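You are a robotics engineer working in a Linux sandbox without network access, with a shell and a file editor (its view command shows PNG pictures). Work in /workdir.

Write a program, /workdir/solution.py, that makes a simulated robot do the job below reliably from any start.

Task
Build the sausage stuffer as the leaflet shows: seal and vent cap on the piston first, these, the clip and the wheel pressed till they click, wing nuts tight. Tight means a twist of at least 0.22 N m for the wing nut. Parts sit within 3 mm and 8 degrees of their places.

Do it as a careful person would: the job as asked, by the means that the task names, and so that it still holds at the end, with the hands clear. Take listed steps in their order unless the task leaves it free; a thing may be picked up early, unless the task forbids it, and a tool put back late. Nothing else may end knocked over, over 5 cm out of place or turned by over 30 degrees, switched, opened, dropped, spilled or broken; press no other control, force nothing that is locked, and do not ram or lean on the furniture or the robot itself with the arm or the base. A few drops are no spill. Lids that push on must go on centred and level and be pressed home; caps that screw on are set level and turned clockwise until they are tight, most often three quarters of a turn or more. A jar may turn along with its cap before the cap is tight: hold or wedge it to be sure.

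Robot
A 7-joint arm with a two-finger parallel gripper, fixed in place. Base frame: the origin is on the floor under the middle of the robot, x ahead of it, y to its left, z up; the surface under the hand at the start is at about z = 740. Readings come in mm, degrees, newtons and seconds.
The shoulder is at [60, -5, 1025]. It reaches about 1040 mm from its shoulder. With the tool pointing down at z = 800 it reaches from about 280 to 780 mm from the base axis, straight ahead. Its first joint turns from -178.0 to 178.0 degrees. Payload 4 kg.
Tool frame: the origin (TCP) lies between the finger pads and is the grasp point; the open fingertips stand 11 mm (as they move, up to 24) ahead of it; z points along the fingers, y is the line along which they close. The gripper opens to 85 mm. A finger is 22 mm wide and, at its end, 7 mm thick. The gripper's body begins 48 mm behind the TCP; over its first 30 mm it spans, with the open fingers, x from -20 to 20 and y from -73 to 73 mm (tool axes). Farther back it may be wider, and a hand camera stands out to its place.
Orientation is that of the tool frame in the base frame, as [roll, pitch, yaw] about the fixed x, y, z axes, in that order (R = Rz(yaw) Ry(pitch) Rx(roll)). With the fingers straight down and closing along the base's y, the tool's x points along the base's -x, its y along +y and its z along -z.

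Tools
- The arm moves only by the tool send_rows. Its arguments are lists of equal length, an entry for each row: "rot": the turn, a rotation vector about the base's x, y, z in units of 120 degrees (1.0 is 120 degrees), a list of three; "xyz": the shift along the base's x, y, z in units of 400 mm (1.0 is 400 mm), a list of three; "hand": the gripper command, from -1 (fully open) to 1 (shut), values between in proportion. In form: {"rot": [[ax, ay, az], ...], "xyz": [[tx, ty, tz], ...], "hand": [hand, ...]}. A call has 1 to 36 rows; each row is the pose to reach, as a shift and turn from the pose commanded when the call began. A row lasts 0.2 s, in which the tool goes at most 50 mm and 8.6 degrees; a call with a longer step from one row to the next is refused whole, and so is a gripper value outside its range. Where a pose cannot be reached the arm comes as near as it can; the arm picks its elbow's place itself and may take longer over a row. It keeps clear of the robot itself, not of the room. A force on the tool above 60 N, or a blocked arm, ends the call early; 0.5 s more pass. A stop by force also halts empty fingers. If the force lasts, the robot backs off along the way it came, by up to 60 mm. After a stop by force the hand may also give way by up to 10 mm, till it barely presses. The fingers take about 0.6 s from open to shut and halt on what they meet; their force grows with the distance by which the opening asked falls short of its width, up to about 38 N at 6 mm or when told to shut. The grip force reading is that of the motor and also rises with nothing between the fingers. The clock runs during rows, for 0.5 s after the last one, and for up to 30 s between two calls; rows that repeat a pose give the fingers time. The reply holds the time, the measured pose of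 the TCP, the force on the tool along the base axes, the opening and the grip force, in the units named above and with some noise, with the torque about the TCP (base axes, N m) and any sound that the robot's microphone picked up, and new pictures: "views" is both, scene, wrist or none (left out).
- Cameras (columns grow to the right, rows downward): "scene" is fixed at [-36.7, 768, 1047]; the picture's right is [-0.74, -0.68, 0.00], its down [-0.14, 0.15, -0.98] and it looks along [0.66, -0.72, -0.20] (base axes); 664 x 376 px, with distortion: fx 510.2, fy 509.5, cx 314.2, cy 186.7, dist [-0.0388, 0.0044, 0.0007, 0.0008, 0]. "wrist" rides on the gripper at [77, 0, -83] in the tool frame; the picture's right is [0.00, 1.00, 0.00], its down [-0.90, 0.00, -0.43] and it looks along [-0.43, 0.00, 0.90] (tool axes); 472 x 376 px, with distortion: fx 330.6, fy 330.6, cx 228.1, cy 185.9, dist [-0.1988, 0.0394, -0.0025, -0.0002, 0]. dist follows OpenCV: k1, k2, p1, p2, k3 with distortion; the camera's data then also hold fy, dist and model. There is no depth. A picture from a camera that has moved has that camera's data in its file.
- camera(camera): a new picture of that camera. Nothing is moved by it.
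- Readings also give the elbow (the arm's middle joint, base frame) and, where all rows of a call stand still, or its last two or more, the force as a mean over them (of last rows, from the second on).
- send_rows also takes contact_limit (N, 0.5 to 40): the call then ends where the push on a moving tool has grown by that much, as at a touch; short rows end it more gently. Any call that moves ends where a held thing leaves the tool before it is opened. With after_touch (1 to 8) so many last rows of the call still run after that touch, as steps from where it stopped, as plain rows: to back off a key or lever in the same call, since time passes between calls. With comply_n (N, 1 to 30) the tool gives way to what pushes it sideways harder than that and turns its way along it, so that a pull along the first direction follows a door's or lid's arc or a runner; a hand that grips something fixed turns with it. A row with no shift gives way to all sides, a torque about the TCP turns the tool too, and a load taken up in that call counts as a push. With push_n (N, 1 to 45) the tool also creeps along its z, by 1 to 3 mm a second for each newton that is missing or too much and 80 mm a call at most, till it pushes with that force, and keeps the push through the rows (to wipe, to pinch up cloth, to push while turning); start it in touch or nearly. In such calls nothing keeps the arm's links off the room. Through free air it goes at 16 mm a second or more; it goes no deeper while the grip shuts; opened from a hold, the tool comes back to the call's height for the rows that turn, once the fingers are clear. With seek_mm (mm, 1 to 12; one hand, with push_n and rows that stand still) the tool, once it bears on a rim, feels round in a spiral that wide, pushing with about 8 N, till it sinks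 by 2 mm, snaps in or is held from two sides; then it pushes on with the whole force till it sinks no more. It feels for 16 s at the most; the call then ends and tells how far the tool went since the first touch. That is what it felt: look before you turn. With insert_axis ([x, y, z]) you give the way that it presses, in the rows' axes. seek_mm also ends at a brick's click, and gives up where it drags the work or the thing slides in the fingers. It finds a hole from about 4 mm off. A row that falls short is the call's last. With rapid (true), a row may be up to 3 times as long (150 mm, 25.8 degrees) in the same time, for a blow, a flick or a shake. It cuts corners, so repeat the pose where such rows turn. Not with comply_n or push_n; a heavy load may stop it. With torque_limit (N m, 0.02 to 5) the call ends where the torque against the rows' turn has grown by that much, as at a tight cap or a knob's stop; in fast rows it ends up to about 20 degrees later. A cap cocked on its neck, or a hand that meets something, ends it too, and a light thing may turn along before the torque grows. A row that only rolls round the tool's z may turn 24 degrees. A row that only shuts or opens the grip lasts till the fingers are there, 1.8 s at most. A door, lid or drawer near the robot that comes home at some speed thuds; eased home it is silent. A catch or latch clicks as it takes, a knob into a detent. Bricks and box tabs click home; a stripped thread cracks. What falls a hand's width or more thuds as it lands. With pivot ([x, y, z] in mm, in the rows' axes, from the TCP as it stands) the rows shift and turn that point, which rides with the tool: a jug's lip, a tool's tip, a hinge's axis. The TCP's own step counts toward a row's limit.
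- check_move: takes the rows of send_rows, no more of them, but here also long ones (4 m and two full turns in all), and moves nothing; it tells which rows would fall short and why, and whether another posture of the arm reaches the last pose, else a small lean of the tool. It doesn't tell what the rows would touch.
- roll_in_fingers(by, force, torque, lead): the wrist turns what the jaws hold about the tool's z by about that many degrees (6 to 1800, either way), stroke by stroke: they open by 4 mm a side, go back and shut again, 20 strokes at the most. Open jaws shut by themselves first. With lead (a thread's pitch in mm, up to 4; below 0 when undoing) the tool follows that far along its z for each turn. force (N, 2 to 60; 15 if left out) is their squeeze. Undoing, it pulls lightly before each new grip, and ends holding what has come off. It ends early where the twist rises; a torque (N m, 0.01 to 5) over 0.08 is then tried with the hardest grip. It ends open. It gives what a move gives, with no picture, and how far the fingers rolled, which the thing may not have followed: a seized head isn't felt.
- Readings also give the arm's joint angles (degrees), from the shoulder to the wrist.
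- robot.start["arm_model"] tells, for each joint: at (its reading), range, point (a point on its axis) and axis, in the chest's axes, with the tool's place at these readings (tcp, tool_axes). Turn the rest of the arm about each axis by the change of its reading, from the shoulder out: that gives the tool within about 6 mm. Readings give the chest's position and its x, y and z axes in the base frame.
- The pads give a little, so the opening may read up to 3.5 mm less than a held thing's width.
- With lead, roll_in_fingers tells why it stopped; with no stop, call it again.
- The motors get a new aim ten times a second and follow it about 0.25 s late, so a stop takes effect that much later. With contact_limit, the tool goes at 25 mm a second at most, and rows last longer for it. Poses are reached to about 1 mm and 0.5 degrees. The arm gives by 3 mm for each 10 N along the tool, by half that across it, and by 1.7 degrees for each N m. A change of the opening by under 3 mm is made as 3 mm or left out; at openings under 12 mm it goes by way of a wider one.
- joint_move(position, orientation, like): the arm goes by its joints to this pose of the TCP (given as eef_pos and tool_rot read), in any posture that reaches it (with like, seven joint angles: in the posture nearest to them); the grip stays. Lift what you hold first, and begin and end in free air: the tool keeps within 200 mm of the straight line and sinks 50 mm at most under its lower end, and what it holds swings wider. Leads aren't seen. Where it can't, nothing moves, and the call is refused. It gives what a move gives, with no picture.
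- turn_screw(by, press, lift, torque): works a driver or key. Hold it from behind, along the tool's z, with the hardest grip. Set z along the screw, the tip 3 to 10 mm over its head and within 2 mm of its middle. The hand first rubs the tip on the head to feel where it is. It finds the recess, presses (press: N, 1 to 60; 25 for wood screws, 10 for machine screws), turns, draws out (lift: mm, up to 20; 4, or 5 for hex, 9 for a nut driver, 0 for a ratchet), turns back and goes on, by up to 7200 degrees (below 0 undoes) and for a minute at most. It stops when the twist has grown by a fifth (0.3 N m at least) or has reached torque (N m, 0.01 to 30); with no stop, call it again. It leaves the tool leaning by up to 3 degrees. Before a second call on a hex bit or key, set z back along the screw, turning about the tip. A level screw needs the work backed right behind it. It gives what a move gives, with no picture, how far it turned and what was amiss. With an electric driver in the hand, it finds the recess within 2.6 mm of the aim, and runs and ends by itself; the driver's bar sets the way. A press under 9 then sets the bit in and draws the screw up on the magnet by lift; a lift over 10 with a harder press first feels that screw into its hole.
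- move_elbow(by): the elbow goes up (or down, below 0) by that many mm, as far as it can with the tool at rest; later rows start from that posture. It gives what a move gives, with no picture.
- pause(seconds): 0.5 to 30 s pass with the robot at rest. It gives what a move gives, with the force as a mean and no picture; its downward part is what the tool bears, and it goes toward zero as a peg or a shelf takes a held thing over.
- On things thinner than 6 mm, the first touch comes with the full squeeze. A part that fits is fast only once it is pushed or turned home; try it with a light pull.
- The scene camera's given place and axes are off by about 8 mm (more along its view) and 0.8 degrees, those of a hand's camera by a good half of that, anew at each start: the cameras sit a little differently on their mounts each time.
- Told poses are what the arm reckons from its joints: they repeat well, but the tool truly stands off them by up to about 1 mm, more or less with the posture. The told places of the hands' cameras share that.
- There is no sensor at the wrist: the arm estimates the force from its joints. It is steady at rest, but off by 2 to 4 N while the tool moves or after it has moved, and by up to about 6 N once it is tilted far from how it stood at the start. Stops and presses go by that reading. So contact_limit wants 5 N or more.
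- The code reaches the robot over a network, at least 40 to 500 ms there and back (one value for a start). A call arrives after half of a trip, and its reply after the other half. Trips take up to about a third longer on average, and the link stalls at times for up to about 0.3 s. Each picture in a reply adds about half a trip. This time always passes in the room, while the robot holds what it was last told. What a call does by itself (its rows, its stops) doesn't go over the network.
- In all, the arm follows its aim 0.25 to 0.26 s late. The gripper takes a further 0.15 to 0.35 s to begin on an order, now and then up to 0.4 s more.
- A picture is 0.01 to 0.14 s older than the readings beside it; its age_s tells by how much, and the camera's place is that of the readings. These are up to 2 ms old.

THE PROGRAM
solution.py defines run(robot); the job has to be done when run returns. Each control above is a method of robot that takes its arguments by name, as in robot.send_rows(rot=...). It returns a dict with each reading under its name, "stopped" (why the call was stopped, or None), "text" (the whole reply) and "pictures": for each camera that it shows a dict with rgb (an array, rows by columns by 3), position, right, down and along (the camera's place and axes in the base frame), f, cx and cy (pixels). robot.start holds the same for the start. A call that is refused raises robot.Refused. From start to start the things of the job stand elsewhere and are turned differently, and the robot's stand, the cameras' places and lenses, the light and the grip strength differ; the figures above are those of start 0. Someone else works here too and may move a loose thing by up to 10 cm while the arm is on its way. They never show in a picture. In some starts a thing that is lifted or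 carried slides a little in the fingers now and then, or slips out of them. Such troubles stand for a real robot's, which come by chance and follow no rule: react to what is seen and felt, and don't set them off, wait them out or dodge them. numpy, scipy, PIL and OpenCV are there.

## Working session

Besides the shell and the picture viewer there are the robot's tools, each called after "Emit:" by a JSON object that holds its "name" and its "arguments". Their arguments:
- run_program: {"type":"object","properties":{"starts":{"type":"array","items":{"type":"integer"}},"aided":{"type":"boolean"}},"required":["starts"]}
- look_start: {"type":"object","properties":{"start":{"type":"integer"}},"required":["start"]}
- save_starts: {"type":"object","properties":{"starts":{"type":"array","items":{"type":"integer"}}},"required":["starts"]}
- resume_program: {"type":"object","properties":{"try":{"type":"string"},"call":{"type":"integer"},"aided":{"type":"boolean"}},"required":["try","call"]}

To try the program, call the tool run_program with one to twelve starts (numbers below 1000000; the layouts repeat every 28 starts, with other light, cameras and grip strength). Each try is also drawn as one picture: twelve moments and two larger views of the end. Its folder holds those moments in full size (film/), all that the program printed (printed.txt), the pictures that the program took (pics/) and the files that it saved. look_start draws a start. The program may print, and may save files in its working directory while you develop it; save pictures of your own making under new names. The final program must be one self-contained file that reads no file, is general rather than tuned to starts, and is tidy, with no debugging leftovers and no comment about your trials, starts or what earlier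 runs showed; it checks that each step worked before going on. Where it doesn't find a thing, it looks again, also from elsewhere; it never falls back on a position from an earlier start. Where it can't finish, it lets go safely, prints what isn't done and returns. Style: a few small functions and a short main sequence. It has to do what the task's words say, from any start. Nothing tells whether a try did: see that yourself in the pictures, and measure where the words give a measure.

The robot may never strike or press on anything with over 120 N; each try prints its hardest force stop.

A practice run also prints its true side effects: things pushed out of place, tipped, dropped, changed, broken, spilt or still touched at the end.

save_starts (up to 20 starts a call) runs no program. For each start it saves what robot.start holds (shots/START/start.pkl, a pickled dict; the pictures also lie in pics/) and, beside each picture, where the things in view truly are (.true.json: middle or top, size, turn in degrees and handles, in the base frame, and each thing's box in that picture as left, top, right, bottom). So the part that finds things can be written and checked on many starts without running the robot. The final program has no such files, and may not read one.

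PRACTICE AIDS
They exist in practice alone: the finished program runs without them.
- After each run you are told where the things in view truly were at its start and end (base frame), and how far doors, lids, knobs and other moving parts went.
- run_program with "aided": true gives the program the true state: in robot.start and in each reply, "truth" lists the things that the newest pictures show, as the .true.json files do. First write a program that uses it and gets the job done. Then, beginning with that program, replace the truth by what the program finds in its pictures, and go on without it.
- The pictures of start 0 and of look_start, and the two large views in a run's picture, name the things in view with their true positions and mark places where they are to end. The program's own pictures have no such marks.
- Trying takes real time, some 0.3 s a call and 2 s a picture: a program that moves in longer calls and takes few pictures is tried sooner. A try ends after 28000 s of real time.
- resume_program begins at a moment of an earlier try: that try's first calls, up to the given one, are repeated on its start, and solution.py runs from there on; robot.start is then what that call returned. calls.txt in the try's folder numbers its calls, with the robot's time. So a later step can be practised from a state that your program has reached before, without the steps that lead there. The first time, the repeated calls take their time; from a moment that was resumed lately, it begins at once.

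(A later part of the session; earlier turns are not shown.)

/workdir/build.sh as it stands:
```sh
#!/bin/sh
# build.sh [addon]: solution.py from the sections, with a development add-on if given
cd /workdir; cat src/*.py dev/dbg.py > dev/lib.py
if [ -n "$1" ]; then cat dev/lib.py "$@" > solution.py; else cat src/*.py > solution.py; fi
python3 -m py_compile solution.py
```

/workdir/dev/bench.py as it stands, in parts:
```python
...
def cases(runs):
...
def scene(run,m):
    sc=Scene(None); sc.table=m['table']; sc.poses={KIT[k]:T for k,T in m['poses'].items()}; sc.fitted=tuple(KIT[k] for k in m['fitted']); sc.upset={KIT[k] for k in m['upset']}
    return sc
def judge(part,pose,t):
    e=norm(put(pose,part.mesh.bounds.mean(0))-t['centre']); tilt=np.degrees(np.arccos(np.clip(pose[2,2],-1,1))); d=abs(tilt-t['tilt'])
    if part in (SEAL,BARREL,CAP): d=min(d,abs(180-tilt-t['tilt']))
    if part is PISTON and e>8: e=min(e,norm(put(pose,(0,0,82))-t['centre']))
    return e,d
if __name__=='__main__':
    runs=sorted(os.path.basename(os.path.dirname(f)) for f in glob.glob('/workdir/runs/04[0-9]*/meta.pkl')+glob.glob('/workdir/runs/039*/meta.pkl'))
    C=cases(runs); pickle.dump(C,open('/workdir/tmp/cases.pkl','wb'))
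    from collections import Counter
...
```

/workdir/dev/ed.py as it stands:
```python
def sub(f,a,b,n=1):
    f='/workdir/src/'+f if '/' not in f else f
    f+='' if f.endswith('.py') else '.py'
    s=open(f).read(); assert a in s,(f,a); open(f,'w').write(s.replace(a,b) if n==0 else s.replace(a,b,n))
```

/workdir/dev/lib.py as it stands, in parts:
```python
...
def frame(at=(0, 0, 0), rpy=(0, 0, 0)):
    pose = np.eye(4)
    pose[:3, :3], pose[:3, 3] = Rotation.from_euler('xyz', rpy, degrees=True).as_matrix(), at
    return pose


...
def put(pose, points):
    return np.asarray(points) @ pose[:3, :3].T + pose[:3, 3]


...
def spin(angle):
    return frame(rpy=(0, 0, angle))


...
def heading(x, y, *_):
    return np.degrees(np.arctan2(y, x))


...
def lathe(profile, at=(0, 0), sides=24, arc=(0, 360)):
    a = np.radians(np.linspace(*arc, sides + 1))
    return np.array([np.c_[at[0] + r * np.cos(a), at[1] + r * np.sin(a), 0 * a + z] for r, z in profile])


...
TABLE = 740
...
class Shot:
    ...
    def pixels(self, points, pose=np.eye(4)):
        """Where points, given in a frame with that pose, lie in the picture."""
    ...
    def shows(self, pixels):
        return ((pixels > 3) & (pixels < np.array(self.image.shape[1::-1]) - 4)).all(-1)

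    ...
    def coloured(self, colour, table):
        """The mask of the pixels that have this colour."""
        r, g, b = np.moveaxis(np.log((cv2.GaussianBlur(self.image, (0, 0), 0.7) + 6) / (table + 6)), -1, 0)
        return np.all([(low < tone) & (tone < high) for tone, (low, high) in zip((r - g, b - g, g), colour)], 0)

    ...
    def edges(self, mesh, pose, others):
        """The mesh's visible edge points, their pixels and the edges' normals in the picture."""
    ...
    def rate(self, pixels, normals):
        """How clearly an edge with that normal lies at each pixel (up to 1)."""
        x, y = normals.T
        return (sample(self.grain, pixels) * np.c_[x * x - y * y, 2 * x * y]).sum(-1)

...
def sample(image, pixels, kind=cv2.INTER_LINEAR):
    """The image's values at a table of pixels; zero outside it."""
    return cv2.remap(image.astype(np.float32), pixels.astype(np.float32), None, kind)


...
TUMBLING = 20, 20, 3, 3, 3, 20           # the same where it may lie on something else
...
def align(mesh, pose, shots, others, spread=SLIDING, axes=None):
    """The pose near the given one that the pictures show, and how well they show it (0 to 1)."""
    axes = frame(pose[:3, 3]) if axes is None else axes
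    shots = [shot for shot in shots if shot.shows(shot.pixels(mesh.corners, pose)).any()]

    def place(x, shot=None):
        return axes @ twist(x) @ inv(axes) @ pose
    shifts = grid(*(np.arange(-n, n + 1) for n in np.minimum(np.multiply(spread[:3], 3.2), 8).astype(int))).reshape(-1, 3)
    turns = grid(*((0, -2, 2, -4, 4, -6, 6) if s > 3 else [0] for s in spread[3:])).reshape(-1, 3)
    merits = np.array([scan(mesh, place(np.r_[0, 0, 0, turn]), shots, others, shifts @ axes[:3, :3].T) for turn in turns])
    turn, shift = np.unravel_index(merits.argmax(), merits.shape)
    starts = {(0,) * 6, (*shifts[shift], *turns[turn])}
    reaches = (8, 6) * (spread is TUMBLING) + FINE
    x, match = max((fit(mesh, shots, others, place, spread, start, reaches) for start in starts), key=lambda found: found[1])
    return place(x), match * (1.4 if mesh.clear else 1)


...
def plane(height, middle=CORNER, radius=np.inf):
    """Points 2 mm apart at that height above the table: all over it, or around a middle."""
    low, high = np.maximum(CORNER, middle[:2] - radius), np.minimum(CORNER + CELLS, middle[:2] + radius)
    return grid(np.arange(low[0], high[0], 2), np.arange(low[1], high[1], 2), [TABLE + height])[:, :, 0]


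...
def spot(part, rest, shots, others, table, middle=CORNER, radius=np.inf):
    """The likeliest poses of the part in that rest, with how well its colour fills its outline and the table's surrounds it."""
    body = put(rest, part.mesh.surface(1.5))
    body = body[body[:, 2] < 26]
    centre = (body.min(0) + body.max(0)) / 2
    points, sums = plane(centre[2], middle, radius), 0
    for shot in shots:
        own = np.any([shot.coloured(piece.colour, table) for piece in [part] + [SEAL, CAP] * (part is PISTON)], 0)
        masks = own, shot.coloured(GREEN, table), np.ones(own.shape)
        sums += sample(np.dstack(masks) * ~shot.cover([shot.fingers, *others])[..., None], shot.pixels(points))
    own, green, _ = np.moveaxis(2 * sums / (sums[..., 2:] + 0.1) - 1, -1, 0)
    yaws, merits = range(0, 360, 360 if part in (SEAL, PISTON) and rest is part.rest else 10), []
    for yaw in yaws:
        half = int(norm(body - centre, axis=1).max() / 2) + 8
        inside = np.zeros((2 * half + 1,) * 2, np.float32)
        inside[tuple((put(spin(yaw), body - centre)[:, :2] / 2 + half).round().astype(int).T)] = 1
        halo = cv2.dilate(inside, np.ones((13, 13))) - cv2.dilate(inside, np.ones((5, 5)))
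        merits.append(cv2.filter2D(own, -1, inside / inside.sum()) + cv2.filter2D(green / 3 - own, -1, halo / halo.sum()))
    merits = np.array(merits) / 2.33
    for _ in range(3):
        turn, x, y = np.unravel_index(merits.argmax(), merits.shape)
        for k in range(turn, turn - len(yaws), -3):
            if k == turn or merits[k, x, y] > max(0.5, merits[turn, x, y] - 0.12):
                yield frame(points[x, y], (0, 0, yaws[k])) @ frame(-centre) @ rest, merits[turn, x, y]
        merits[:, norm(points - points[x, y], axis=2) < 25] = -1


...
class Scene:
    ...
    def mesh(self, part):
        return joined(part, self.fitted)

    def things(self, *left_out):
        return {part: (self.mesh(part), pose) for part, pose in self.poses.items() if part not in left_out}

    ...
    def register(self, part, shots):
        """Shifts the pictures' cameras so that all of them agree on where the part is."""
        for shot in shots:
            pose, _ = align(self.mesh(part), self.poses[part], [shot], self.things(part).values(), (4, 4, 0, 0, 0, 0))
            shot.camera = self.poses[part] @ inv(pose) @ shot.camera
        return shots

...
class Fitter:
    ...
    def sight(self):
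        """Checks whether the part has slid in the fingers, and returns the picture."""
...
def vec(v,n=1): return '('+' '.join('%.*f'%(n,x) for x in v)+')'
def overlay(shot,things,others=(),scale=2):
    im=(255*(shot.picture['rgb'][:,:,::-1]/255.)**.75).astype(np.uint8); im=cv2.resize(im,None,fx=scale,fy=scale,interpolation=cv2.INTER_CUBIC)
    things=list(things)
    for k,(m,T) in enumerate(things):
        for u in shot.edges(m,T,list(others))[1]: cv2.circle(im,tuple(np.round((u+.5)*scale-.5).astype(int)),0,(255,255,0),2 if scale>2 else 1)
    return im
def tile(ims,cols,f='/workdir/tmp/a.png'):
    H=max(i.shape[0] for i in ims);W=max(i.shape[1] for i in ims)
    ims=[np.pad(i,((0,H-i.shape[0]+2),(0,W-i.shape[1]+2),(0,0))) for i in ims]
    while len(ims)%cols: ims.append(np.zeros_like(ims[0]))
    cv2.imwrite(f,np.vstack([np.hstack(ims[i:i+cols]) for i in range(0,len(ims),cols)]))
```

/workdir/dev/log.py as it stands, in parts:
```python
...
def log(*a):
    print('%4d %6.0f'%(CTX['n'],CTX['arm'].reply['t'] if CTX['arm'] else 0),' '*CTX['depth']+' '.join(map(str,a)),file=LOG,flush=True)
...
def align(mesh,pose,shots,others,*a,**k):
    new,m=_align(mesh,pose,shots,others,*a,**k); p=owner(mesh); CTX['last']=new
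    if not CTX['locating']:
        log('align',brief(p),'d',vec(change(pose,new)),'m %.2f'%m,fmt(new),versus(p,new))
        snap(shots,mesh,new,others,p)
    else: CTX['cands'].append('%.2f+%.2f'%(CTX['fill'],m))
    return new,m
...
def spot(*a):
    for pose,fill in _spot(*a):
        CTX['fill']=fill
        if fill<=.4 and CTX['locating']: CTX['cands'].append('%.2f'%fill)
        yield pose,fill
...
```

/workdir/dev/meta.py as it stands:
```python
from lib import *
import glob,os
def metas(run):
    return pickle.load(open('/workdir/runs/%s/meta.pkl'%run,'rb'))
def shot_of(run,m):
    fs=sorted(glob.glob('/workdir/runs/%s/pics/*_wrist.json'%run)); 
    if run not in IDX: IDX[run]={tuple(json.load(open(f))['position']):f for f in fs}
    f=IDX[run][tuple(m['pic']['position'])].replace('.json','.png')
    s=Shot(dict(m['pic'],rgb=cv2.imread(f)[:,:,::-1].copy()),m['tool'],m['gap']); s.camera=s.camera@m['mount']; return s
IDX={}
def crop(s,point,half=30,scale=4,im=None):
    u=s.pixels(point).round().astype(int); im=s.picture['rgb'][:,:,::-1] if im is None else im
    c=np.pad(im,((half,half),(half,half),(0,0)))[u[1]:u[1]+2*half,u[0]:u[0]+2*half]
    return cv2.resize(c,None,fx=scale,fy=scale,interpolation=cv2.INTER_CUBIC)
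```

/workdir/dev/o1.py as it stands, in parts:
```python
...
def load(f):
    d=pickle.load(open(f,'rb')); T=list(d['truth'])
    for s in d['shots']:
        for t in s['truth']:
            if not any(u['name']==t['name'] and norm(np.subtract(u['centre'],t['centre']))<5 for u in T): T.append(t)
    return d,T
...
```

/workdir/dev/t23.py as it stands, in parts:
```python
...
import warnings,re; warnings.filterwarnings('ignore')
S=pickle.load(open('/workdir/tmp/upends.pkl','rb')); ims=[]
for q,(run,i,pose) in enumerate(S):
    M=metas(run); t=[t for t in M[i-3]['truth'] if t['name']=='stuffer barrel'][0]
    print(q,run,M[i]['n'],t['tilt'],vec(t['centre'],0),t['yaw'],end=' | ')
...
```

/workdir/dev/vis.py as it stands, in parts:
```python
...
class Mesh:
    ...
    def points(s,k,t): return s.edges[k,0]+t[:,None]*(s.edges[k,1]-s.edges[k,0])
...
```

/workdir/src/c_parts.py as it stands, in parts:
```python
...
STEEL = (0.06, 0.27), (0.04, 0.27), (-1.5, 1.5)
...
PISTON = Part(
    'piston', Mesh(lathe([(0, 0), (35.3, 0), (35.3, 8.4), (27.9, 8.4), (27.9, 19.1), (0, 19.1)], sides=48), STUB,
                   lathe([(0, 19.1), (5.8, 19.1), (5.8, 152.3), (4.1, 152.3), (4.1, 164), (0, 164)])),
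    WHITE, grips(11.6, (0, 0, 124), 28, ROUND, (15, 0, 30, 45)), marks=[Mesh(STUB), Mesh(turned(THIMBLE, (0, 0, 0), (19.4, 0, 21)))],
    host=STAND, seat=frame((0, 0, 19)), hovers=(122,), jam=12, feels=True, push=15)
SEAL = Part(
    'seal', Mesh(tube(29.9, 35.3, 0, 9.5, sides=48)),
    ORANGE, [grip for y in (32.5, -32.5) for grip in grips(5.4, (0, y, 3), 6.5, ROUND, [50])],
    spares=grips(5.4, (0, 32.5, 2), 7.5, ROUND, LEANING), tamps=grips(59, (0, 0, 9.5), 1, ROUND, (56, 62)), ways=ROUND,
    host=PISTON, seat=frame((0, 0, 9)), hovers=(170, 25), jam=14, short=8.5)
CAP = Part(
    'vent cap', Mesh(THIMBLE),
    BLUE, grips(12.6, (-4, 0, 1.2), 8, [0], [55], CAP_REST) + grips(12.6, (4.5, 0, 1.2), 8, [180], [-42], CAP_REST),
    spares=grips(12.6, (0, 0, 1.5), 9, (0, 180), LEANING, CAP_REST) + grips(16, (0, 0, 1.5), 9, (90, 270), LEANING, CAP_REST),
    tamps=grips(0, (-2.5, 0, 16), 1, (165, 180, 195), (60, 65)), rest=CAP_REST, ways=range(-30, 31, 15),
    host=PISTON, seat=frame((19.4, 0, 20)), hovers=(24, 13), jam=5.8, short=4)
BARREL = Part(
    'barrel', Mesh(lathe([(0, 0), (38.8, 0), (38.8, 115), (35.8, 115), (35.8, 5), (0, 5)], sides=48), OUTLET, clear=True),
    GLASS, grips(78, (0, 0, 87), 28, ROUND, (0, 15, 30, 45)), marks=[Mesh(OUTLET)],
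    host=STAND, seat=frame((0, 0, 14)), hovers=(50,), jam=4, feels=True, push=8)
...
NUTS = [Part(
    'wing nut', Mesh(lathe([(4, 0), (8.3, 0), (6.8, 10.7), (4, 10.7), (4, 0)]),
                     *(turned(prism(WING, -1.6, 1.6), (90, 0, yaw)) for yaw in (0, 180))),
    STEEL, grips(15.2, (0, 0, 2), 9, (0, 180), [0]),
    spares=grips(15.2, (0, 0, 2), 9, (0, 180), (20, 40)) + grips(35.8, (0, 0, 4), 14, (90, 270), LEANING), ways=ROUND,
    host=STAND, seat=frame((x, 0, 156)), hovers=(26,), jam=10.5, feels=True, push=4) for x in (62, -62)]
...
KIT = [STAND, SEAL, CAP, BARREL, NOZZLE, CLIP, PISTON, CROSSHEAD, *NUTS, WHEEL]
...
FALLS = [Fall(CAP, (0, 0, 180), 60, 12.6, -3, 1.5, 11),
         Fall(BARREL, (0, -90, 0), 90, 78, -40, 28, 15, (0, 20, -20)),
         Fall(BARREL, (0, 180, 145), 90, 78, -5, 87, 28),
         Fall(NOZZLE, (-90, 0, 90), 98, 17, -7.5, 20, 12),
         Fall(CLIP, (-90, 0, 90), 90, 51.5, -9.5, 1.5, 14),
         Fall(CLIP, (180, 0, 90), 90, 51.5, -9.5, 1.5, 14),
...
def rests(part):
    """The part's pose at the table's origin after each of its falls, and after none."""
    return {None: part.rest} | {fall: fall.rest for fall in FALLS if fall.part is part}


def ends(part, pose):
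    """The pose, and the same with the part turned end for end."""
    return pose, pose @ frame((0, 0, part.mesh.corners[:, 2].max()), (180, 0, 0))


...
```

View /workdir/tmp/a.png

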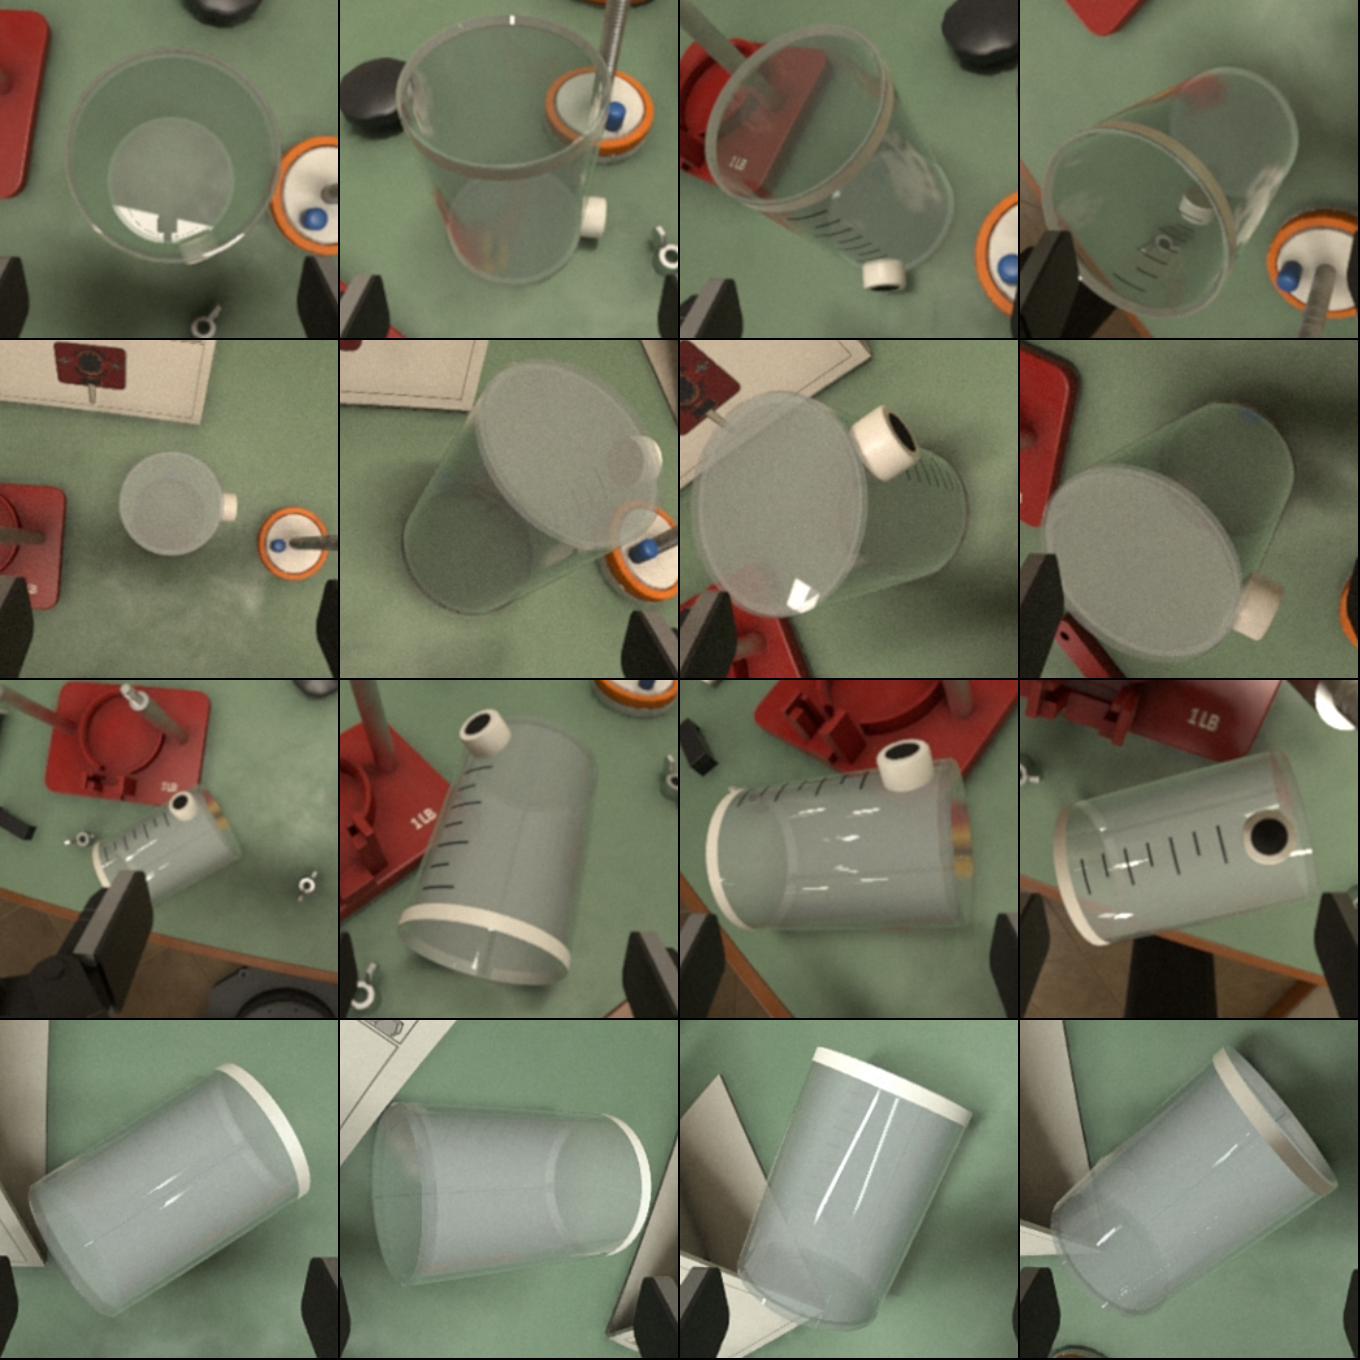

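```bash
cd /workdir/dev; export OMP_NUM_THREADS=1 OPENBLAS_NUM_THREADS=1; cat > t24.py <<'E'
from bench import *
import warnings,re; warnings.filterwarnings('ignore')
from multiprocessing import Pool
S=pickle.load(open('/workdir/tmp/upends.pkl','rb'))
def banded(pose,shots,ch):
    wall=lathe([(38.8,z) for z in range(95,119)],sides=72); out=[]
    for shot in shots:
        eye=put(inv(pose),shot.camera[:3,3]); sight=eye-wall[-4]
        front=(sight[:,:2]*wall[-4,:,:2]).sum(1)/38.8/norm(sight,axis=1)>0.25
        px=shot.pixels(wall,pose); front&=shot.shows(px).all(0)
        if front.sum()<4: out.append(np.nan); continue
        c=np.log(sample(shot.image,px[:,front])+6); tone=c[...,0]-c[...,1] if ch==0 else c[...,0] if ch==1 else c[...,0]-c[...,2]
        tone=np.median(tone-np.median(tone[:12],axis=0),axis=1); out.append(tone[13:].max())
    return np.array(out)
def one(q):
    run,i,pose=S[q]
    M=metas(run); sc=scene(run,M[i]); sc.poses[BARREL]=pose; shots=sc.register(BARREL,[shot_of(run,m) for m in M[i-3:i+1]]); others=sc.things(BARREL).values()
    def merit(mark,pose):
        seen=[(shot,*shot.edges(mark,pose,[(BARREL.mesh,pose),*others])[1:]) for shot in shots]
        return sum((shot.rate(p[None],n)-.25).sum() for shot,p,n in seen if len(p))
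    t=[t for t in M[i-3]['truth'] if t['name']=='stuffer barrel'][0]; r=''
    for e in ends(BARREL,pose):
        ms=[merit(BARREL.marks[0],e@spin(a)) for a in range(0,360,6)]
        r+=' || est %3.0f m %4.0f red %s lum %s'%(np.degrees(np.arccos(e[2,2])),max(ms),vec(banded(e,shots,0),2),vec(banded(e,shots,1),2))
    return '%2d %s tilt %3d'%(q,run[4:].replace('start','s'),t['tilt'])+r
if __name__=='__main__':
    cv2.setNumThreads(1); print('\n'.join(Pool(2).map(one,[q for q in range(len(S)) if q not in (2,3,4,19,29,30,31,32,33,34,35)])))
E
time python3 t24.py
```

```text
 0 s0 tilt   0 || est   0 m   71 red (nan 0.09 0.12 0.12) lum (nan 0.13 0.37 0.32) || est 180 m  -27 red (nan 0.00 0.00 nan) lum (nan 0.03 0.08 nan)
 1 s1 tilt 107 || est  90 m  -32 red (0.61 0.01 0.11 0.01) lum (0.07 0.06 -0.06 -0.02) || est  90 m  -34 red (0.01 -0.01 0.00 -0.03) lum (0.02 0.06 -0.01 0.28)
 5 s13 tilt  90 || est  90 m  149 red (0.04 0.07 0.10 0.10) lum (0.42 0.47 0.51 0.32) || est  90 m  -26 red (-0.00 -0.01 0.05 -0.02) lum (-0.00 -0.06 -0.00 0.04)
 6 s13 tilt   0 || est   0 m   59 red (nan 0.11 0.11 0.13) lum (nan 0.15 0.19 0.29) || est 180 m   -1 red (nan 0.00 0.01 0.01) lum (nan 0.04 0.11 0.15)
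 7 s15 tilt  90 || est  90 m   19 red (0.01 0.02 0.00 0.00) lum (-0.00 -0.02 -0.05 0.00) || est  90 m  -11 red (0.05 0.05 0.10 0.10) lum (0.05 0.46 0.25 0.37)
 8 s15 tilt  90 || est  90 m  -51 red (-0.00 0.00 -0.00 0.00) lum (-0.03 0.01 -0.02 -0.00) || est  90 m  -25 red (0.06 0.53 0.07 0.09) lum (0.49 0.50 0.20 0.07)
 9 s15 tilt  90 || est  90 m   -6 red (-0.00 0.60 0.00 0.00) lum (-0.02 0.01 0.00 -0.01) || est  90 m  -18 red (0.08 0.05 0.06 0.10) lum (0.09 0.47 0.45 0.39)
10 s15 tilt  90 || est  90 m   -3 red (0.00 0.00 0.28 0.00) lum (-0.02 0.00 -0.06 -0.08) || est  90 m   -5 red (0.06 0.56 0.06 0.10) lum (0.49 0.52 0.43 0.11)
11 s2 tilt  90 || est  90 m    5 red (0.07 0.09 0.10 0.11) lum (0.54 0.46 0.51 -0.11) || est  90 m  -12 red (-0.00 -0.03 -0.00 0.00) lum (-0.01 -0.03 -0.00 -0.13)
12 s2 tilt  90 || est  90 m  -25 red (0.09 0.06 0.08 0.10) lum (-0.10 0.47 0.15 0.34) || est  90 m  -32 red (-0.00 0.08 -0.00 0.01) lum (-0.01 -0.01 -0.00 -0.00)
13 s2 tilt   0 || est   0 m   70 red (nan 0.13 0.13 0.15) lum (nan 0.21 0.27 0.30) || est 180 m  -19 red (nan 0.01 0.01 0.02) lum (nan 0.05 0.07 0.09)
14 s22 tilt  90 || est  90 m    7 red (0.01 0.00 0.01 -0.00) lum (-0.02 0.00 0.14 -0.01) || est  90 m   -7 red (0.07 0.07 0.06 0.09) lum (0.45 0.47 0.41 0.14)
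15 s22 tilt  90 || est  90 m  -18 red (0.06 0.08 0.08 0.08) lum (0.51 0.45 0.45 0.20) || est  90 m   -9 red (-0.01 0.00 0.00 -0.00) lum (-0.03 -0.00 -0.06 -0.09)
16 s22 tilt 180 || est   0 m   -3 red (nan 0.02 0.04 0.09) lum (nan 0.39 0.36 0.46) || est 180 m   31 red (nan 0.04 -0.03 nan) lum (nan 0.14 -0.01 nan)
17 s22 tilt  90 || est  90 m  -10 red (0.06 0.08 0.08 0.08) lum (0.51 0.45 0.46 0.16) || est  90 m  -15 red (-0.01 -0.00 -0.03 -0.00) lum (-0.02 -0.00 -0.01 -0.10)
18 s22 tilt  90 || est  90 m  -30 red (0.09 0.07 0.10 0.10) lum (0.13 0.47 0.27 0.41) || est  90 m  -21 red (0.00 0.05 0.00 0.00) lum (-0.00 0.20 0.01 0.01)
20 s4 tilt  90 || est  90 m  -18 red (0.00 0.00 0.00 -0.00) lum (-0.04 -0.00 -0.05 -0.01) || est  90 m  -41 red (nan 0.06 0.08 0.06) lum (nan 0.51 0.49 0.48)
21 s4 tilt 180 || est   1 m   -2 red (nan 0.05 0.06 0.07) lum (nan 0.48 0.44 0.45) || est 179 m   36 red (nan 0.01 0.04 0.09) lum (nan 0.18 0.08 -0.38)
22 s4 tilt 180 || est   0 m   -2 red (nan 0.07 0.08 0.04) lum (nan 0.45 0.46 0.49) || est 180 m   17 red (nan 0.04 0.03 0.10) lum (nan 0.14 0.12 -0.26)
23 s4 tilt  90 || est  90 m  -29 red (0.08 0.10 0.25 0.09) lum (0.52 0.46 0.54 0.10) || est  90 m  -31 red (-0.02 -0.02 0.01 -0.00) lum (-0.03 0.00 0.01 -0.04)
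24 s4 tilt  90 || est  90 m    3 red (0.00 0.00 0.00 0.00) lum (-0.04 0.00 -0.01 -0.01) || est  90 m  -31 red (0.09 0.09 0.05 0.08) lum (0.50 0.47 0.37 0.14)
25 s4 tilt 180 || est   0 m    6 red (nan 0.05 0.08 0.09) lum (nan 0.47 0.48 0.54) || est 180 m   16 red (nan 0.05 0.05 0.11) lum (nan 0.17 0.09 -0.25)
26 s4 tilt  90 || est  90 m   -6 red (-0.00 0.00 0.00 0.00) lum (-0.04 0.00 -0.00 -0.01) || est  90 m  -30 red (0.09 0.10 0.06 0.09) lum (0.50 0.48 0.37 0.12)
27 s4 tilt 180 || est   0 m    9 red (nan 0.07 0.08 0.06) lum (nan 0.47 0.50 0.54) || est 180 m   64 red (nan 0.05 nan 0.10) lum (nan -0.02 nan -0.07)
28 s4 tilt  90 || est  90 m  -31 red (0.09 0.09 0.08 0.09) lum (0.50 0.48 0.45 0.17) || est  90 m  -27 red (-0.01 -0.00 0.00 -0.00) lum (-0.04 0.01 -0.06 -0.09)
36 s4 tilt 180 || est   0 m  -12 red (nan 0.07 0.08 0.07) lum (nan 0.45 0.47 0.37) || est 180 m  -28 red (nan 0.05 0.02 -0.03) lum (nan 0.14 0.13 -0.18)
37 s4 tilt 180 || est   0 m    2 red (nan 0.05 0.07 0.08) lum (nan 0.49 0.43 0.53) || est 180 m   42 red (nan 0.05 0.05 0.12) lum (nan 0.11 0.09 -0.22)
38 s4 tilt 180 || est   0 m    1 red (nan 0.04 0.06 0.07) lum (nan 0.51 0.40 0.40) || est 180 m  -15 red (nan 0.05 nan -0.03) lum (nan 0.15 nan -0.13)
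real	0m20.423s
user	0m34.756s
sys	0m0.448s
```

```bash
cd /workdir/dev; export OMP_NUM_THREADS=1 OPENBLAS_NUM_THREADS=1; cat > p1.py <<'E'
import inspect
src=inspect.getsource(lib.spot)
src=src.replace("    body = body[body[:, 2] < 26]\n","    slabs = (body[abs(body[:, 2] - level) < 13.5] for level in range(13, 120, 13))\n    body = max(slabs, key=lambda slab: len(np.unique(slab[:, :2] // 2, axis=0)))\n")
if os.environ.get('STEEL'): src=src.replace("[SEAL, CAP] * (part is PISTON)","[SEAL, CAP] * (part is PISTON) + [NUTS[0]] * (part is PISTON and rest is not part.rest)")
exec(src,lib.__dict__)
E
cd ..; ./build.sh dev/log.py; cd dev; time python3 b1.py p1.py barrel,piston;  STEEL=1 python3 b1.py p1.py piston
```

```text
right/none/wrong [35 23 16] cpu 2.6 max 5.7
barrel 0: 5/4/0; barrel 10: 0/2/0; barrel 90: 14/5/11; barrel 110: 0/2/0; barrel 170: 0/2/0; barrel 180: 11/1/5; piston 0: 2/0/0; piston 100: 3/7/0
39/22 #97 n684 barrel (838 -67 776) 90: none
39/22 #100 n709 barrel (714 -67 798) 180: (10 0)
39/22 #108 n772 barrel (590 258 817) 170: none
39/22 #109 n777 barrel (590 258 817) 170: none
40/0 #111 n731 barrel (609 194 811) 0: none
45/1 #80 n519 barrel (707 -260 808) 107: none
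45/1 #81 n525 barrel (707 -260 808) 107: none
45/13 #138 n909 barrel (608 299 811) 0: none
45/13 #215 n1322 piston (492 22 761) 102: none
45/13 #216 n1325 piston (492 22 761) 102: none
45/15 #150 n925 barrel (497 214 776) 90: none
45/15 #153 n958 barrel (523 46 775) 90: (10 0)
45/15 #154 n962 barrel (523 46 775) 90: (10 0)
45/2 #97 n620 barrel (686 -104 776) 90: (16 0)
45/2 #103 n659 barrel (699 -82 775) 90: (10 0)
45/2 #109 n701 barrel (636 -10 797) 0: none
45/2 #116 n756 barrel (575 229 811) 0: none
45/2 #193 n1172 piston (529 374 761) 102: none
45/2 #221 n1283 piston (439 425 761) 102: none
45/2 #222 n1287 piston (439 425 761) 102: none
45/22 #122 n666 barrel (806 -14 776) 90: (10 0)
45/22 #129 n687 barrel (806 -14 776) 90: (10 0)
45/22 #138 n734 barrel (739 -46 776) 90: none
45/22 #154 n843 barrel (633 482 775) 90: (10 0)
45/22 #155 n848 barrel (633 482 775) 90: (10 0)
45/4 #104 n710 barrel (679 577 776) 90: none
45/4 #105 n716 barrel (679 577 776) 90: (51 90)
45/4 #114 n784 barrel (604 79 798) 180: (12 0)
45/4 #115 n788 barrel (604 79 798) 180: (11 0)
45/4 #120 n825 barrel (492 473 776) 90: (10 0)
45/4 #121 n830 barrel (492 473 776) 90: none
45/4 #130 n905 barrel (603 79 798) 180: (11 0)
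45/4 #131 n909 barrel (603 79 798) 180: (11 0)
45/4 #137 n966 barrel (486 467 776) 90: (10 0)
45/4 #214 n1586 barrel (550 254 812) 180: none
45/4 #301 n1938 piston (447 126 761) 102: none
45/4 #302 n1941 piston (447 126 761) 102: none
45/8 #132 n872 barrel (561 352 817) 12: none
45/8 #133 n875 barrel (561 352 817) 12: none
right/none/wrong [11  0  1] cpu 0.4 max 0.7
piston 0: 2/0/0; piston 100: 9/0/1
45/13 #215 n1322 piston (492 22 761) 102: (10 1)
real	1m37.989s
user	3m1.188s
sys	0m9.969s
```

```bash
cd /workdir/dev; export OMP_NUM_THREADS=1 OPENBLAS_NUM_THREADS=1; cat > /tmp/e.py <<'E'
from ed import sub
sub('e_search',"""    body = body[body[:, 2] < 26]
""","""    slabs = (body[abs(body[:, 2] - level) < 13.5] for level in range(13, 120, 13))
    body = max(slabs, key=lambda slab: len(np.unique(slab[:, :2] // 2, axis=0)))            # its broadest layer
    colours = [part.colour] + [SEAL.colour, CAP.colour] * (part is PISTON) + [STEEL] * (part is PISTON and rest is not part.rest)
""")
sub('e_search',"""[shot.coloured(piece.colour, table) for piece in [part] + [SEAL, CAP] * (part is PISTON)]""","""[shot.coloured(colour, table) for colour in colours]""")
E
PYTHONPATH=. python3 /tmp/e.py; ../build.sh dev/log.py; cat > b2.py <<'E'
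# b2.py part run#i ...: candidates and colour mask
from bench import *
import warnings; warnings.filterwarnings('ignore')
if os.environ.get('P'): exec(open(os.environ['P']).read())
C=pickle.load(open('/workdir/tmp/cases.pkl','rb')); ims=[]
for a in sys.argv[2:]:
    r,i=a.split('#'); run='0'+r.replace('/','_start'); i=int(i); k,t=[(c[2],c[3]) for c in C if c[0]==run and c[1]==i and KIT[c[2]].name==sys.argv[1]][0]
    m=metas(run)[i]; sc=scene(run,m); part=KIT[k]; s=shot_of(run,m); others=sc.things(part); cands=[]
    for rest in rests(part).values():
        for start,fill in lib.spot(part,rest,[s],others.values(),sc.table,np.array(t['centre'])+(40,-30,0),130):
            if fill>.25:
                pose,match=align(sc.mesh(part),start,[s],others.values()); cands.append((fill,match,judge(part,start,t),judge(part,pose,t),start,pose))
    print(a,'; '.join('%.2f+%.2f %s>%s'%(f,m_,vec(a_,0),vec(b,0)) for f,m_,a_,b,_,_ in cands))
    im=overlay(s,[(sc.mesh(part),min(cands,key=lambda c:c[3][0]+c[3][1]/3)[5])] if cands else [],scale=1); mk=s.coloured(part.colour,sc.table); im2=im.copy(); im2[mk]=(255,0,255)
    ims+=[im,im2]
tile(ims,4)
E
python3 b2.py barrel 39/22#97 45/15#150 45/22#138 45/4#104 45/4#121 45/2#109
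```

```text
39/22#97 0.48+0.20 (87 90)>(91 90); 0.43+0.16 (31 90)>(32 90); 0.34+0.22 (27 90)>(34 90); 0.53+0.34 (11 0)>(17 0); 0.53+0.34 (17 0)>(24 0); 0.49+0.21 (62 0)>(63 0); 0.47+0.27 (36 0)>(28 0); 0.67+0.19 (37 90)>(30 90); 0.67+0.20 (38 90)>(29 90); 0.67+0.23 (39 90)>(31 90); 0.67+0.23 (40 90)>(35 90); 0.67+0.22 (39 90)>(34 90); 0.67+0.22 (38 90)>(35 90); 0.67+0.23 (36 90)>(32 90); 0.67+0.20 (36 90)>(30 90); 0.42+0.18 (61 90)>(65 90); 0.41+0.16 (32 90)>(26 90)
45/15#150 0.34+0.24 (65 90)>(56 90); 0.30+0.29 (48 90)>(42 90); 0.40+0.28 (32 0)>(40 0); 0.35+0.25 (42 0)>(44 0); 0.34+0.64 (10 0)>(3 0); 0.49+0.34 (33 90)>(39 90); 0.30+0.32 (50 90)>(52 90); 0.29+0.24 (43 90)>(46 90)
45/22#138 0.44+0.21 (36 90)>(33 90); 0.41+0.26 (75 90)>(76 90); 0.33+0.24 (48 90)>(48 90); 0.52+0.35 (15 0)>(21 0); 0.52+0.35 (21 0)>(26 0); 0.47+0.33 (25 0)>(10 0); 0.45+0.30 (40 0)>(32 0); 0.62+0.21 (38 90)>(32 90); 0.62+0.23 (38 90)>(32 90); 0.62+0.19 (41 90)>(38 90); 0.62+0.20 (42 90)>(40 90); 0.62+0.25 (43 90)>(38 90); 0.62+0.24 (43 90)>(38 90); 0.62+0.25 (42 90)>(36 90); 0.62+0.24 (41 90)>(36 90); 0.62+0.23 (40 90)>(34 90); 0.62+0.21 (39 90)>(33 90); 0.62+0.24 (38 90)>(31 90); 0.42+0.21 (26 90)>(32 90); 0.38+0.15 (51 90)>(54 90)
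45/4#104 0.44+0.30 (91 90)>(99 90); 0.39+0.25 (33 90)>(33 90); 0.31+0.28 (37 90)>(42 90); 0.45+0.30 (12 0)>(13 0); 0.42+0.27 (69 0)>(75 0); 0.40+0.36 (29 0)>(13 0); 0.53+0.26 (35 90)>(29 90); 0.34+0.27 (111 90)>(106 90); 0.33+0.21 (56 90)>(49 90)
45/4#121 0.38+0.23 (51 90)>(48 90); 0.38+0.25 (71 90)>(75 90); 0.35+0.23 (38 90)>(40 90); 0.56+0.23 (25 0)>(24 0); 0.56+0.24 (32 0)>(27 0); 0.51+0.23 (59 0)>(47 0); 0.51+0.24 (50 0)>(45 0); 0.40+0.21 (28 0)>(12 0); 0.72+0.23 (47 90)>(50 90); 0.72+0.21 (48 90)>(46 90); 0.72+0.23 (48 90)>(48 90); 0.72+0.22 (48 90)>(50 90); 0.72+0.21 (47 90)>(49 90); 0.72+0.21 (45 90)>(49 90); 0.72+0.23 (44 90)>(54 90); 0.72+0.22 (43 90)>(52 90); 0.72+0.22 (43 90)>(49 90); 0.72+0.21 (43 90)>(47 90); 0.72+0.20 (44 90)>(40 90); 0.72+0.21 (46 90)>(48 90); 0.39+0.18 (40 90)>(36 90); 0.38+0.17 (55 90)>(60 90)
45/2#109 0.45+0.24 (26 0)>(18 0); 0.42+0.46 (2 0)>(10 0); 0.33+0.29 (177 0)>(174 0); 0.39+0.25 (50 90)>(42 90); 0.36+0.22 (33 90)>(33 90); 0.33+0.22 (19 90)>(24 90); 0.27+0.18 (34 0)>(28 0)
```

View /workdir/tmp/a.png

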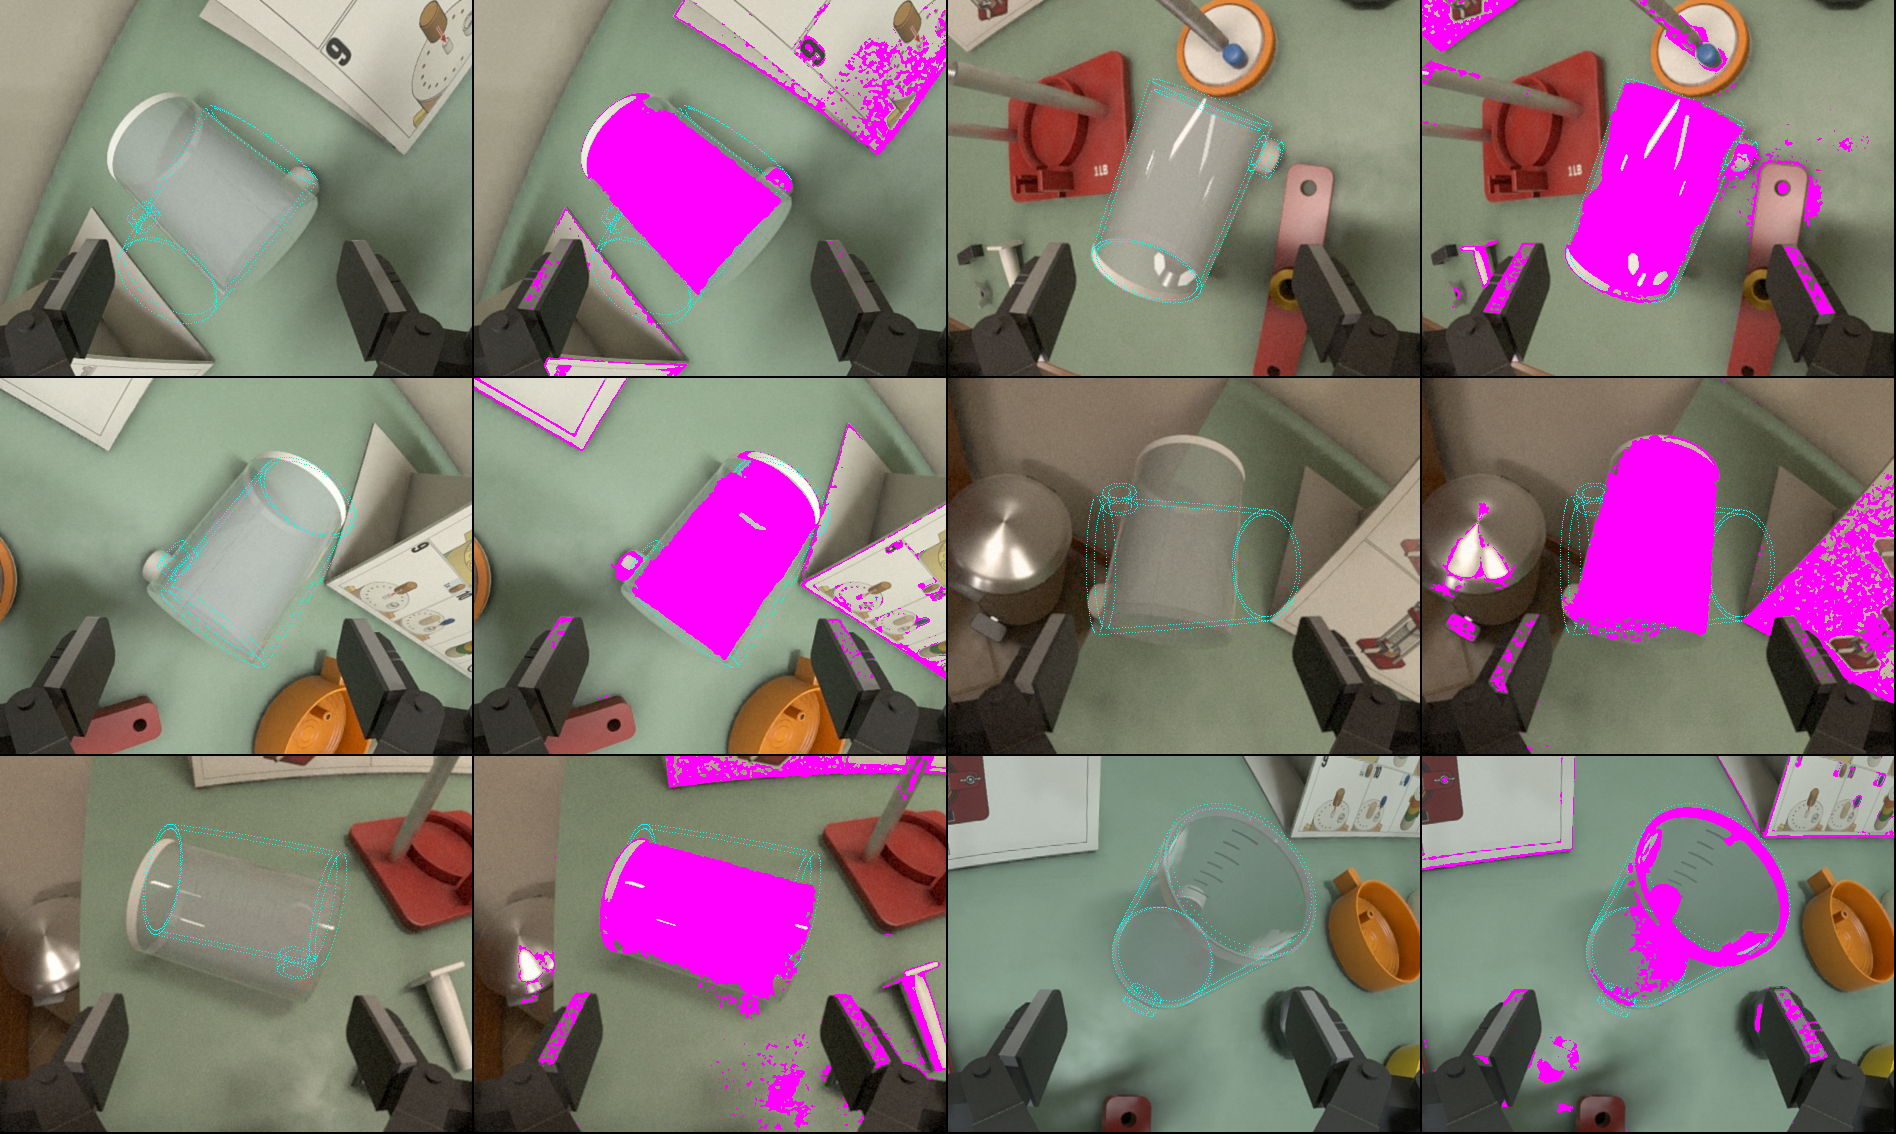

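```bash
cd /workdir/dev; export OMP_NUM_THREADS=1 OPENBLAS_NUM_THREADS=1; cat > b3.py <<'E'
from bench import *
import warnings,inspect; warnings.filterwarnings('ignore')
C=[c for c in pickle.load(open('/workdir/tmp/cases.pkl','rb')) if KIT[c[2]] is BARREL and c[3]['tilt']==90]
D=[]
for run,i,k,t in C:
    m=metas(run)[i]; D.append((scene(run,m),shot_of(run,m),t))
base=inspect.getsource(lib.spot)
for h in 13,20,26,32,38:
    exec(base.replace('plane(centre[2],','plane(%d,'%h).replace('frame(points[x, y],','frame((*points[x, y, :2], TABLE + centre[2]),'),lib.__dict__); out=[]
    for sc,s,t in D:
        c=[(norm(put(p,(0,0,57.5))-t['centre']),f,abs((heading(*p[:,2])-t['yaw']+45)%90-45)) for p,f in lib.spot(BARREL,FALLS[1].rest,[s],sc.things(BARREL).values(),sc.table,np.array(t['centre'])+(40,-30,0),130)]
        out.append(min(c))
    out=np.array(out); print(h,vec(np.percentile(out[:,0],(50,80,90,100))),vec(np.percentile(out[:,1],(0,10,50)),2),vec(np.percentile(out[:,2],(50,80,90,100))))
E
python3 b3.py
```

```text
13 (10.6 13.4 15.5 28.2) (0.34 0.44 0.59) (2.5 4.2 5.5 24.0)
20 (9.1 13.1 14.8 24.2) (0.40 0.44 0.61) (2.5 5.0 7.0 15.0)
26 (8.2 10.7 12.5 14.7) (0.41 0.48 0.62) (2.5 5.0 6.1 20.0)
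32 (7.6 12.2 13.3 17.2) (0.44 0.53 0.65) (2.0 5.0 5.1 6.0)
38 (6.9 10.8 12.6 16.4) (0.47 0.54 0.69) (2.0 4.2 5.0 6.0)
```

```bash
cd /workdir/dev; export OMP_NUM_THREADS=1 OPENBLAS_NUM_THREADS=1; cat > p2.py <<'E'
import inspect
src=inspect.getsource(lib.align)
if os.environ.get('WIDE'): src=src.replace("3.2), 8)","3.2), 16 if mesh.clear else 8)")
if os.environ.get('REACH'): src=src.replace("(8, 6) * (spread is TUMBLING)","(10, 8, 6) * (spread is TUMBLING or mesh.clear)")
exec(src,lib.__dict__)
E
WIDE=1 python3 b1.py p2.py barrel | grep -v '(1[012] 0)' | grep -v ' 81[127])';  REACH=1 python3 b1.py p2.py barrel | grep -v '(1[012] 0)'| grep -v ' 81[127])'
```

```text
right/none/wrong [28 13 21] cpu 6.7 max 12.8
barrel 0: 5/3/1; barrel 10: 0/2/0; barrel 90: 12/3/15; barrel 110: 0/2/0; barrel 170: 0/2/0; barrel 180: 11/1/5
39/22 #97 n684 barrel (838 -67 776) 90: none
45/1 #80 n519 barrel (707 -260 808) 107: none
45/1 #81 n525 barrel (707 -260 808) 107: none
45/15 #150 n925 barrel (497 214 776) 90: none
45/22 #149 n806 barrel (739 -57 776) 90: (9 0)
45/22 #150 n810 barrel (739 -57 776) 90: (9 0)
45/4 #105 n716 barrel (679 577 776) 90: (51 90)
45/4 #121 n830 barrel (492 473 776) 90: none
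right/none/wrong [28 16 18] cpu 3.4 max 6.3
barrel 0: 5/4/0; barrel 10: 0/2/0; barrel 90: 13/5/12; barrel 110: 0/2/0; barrel 170: 0/2/0; barrel 180: 10/1/6
39/22 #97 n684 barrel (838 -67 776) 90: none
45/1 #80 n519 barrel (707 -260 808) 107: none
45/1 #81 n525 barrel (707 -260 808) 107: none
45/15 #150 n925 barrel (497 214 776) 90: none
45/2 #109 n701 barrel (636 -10 797) 0: none
45/22 #122 n666 barrel (806 -14 776) 90: (9 0)
45/22 #138 n734 barrel (739 -46 776) 90: none
45/4 #104 n710 barrel (679 577 776) 90: none
45/4 #105 n716 barrel (679 577 776) 90: (51 90)
45/4 #121 n830 barrel (492 473 776) 90: none
```

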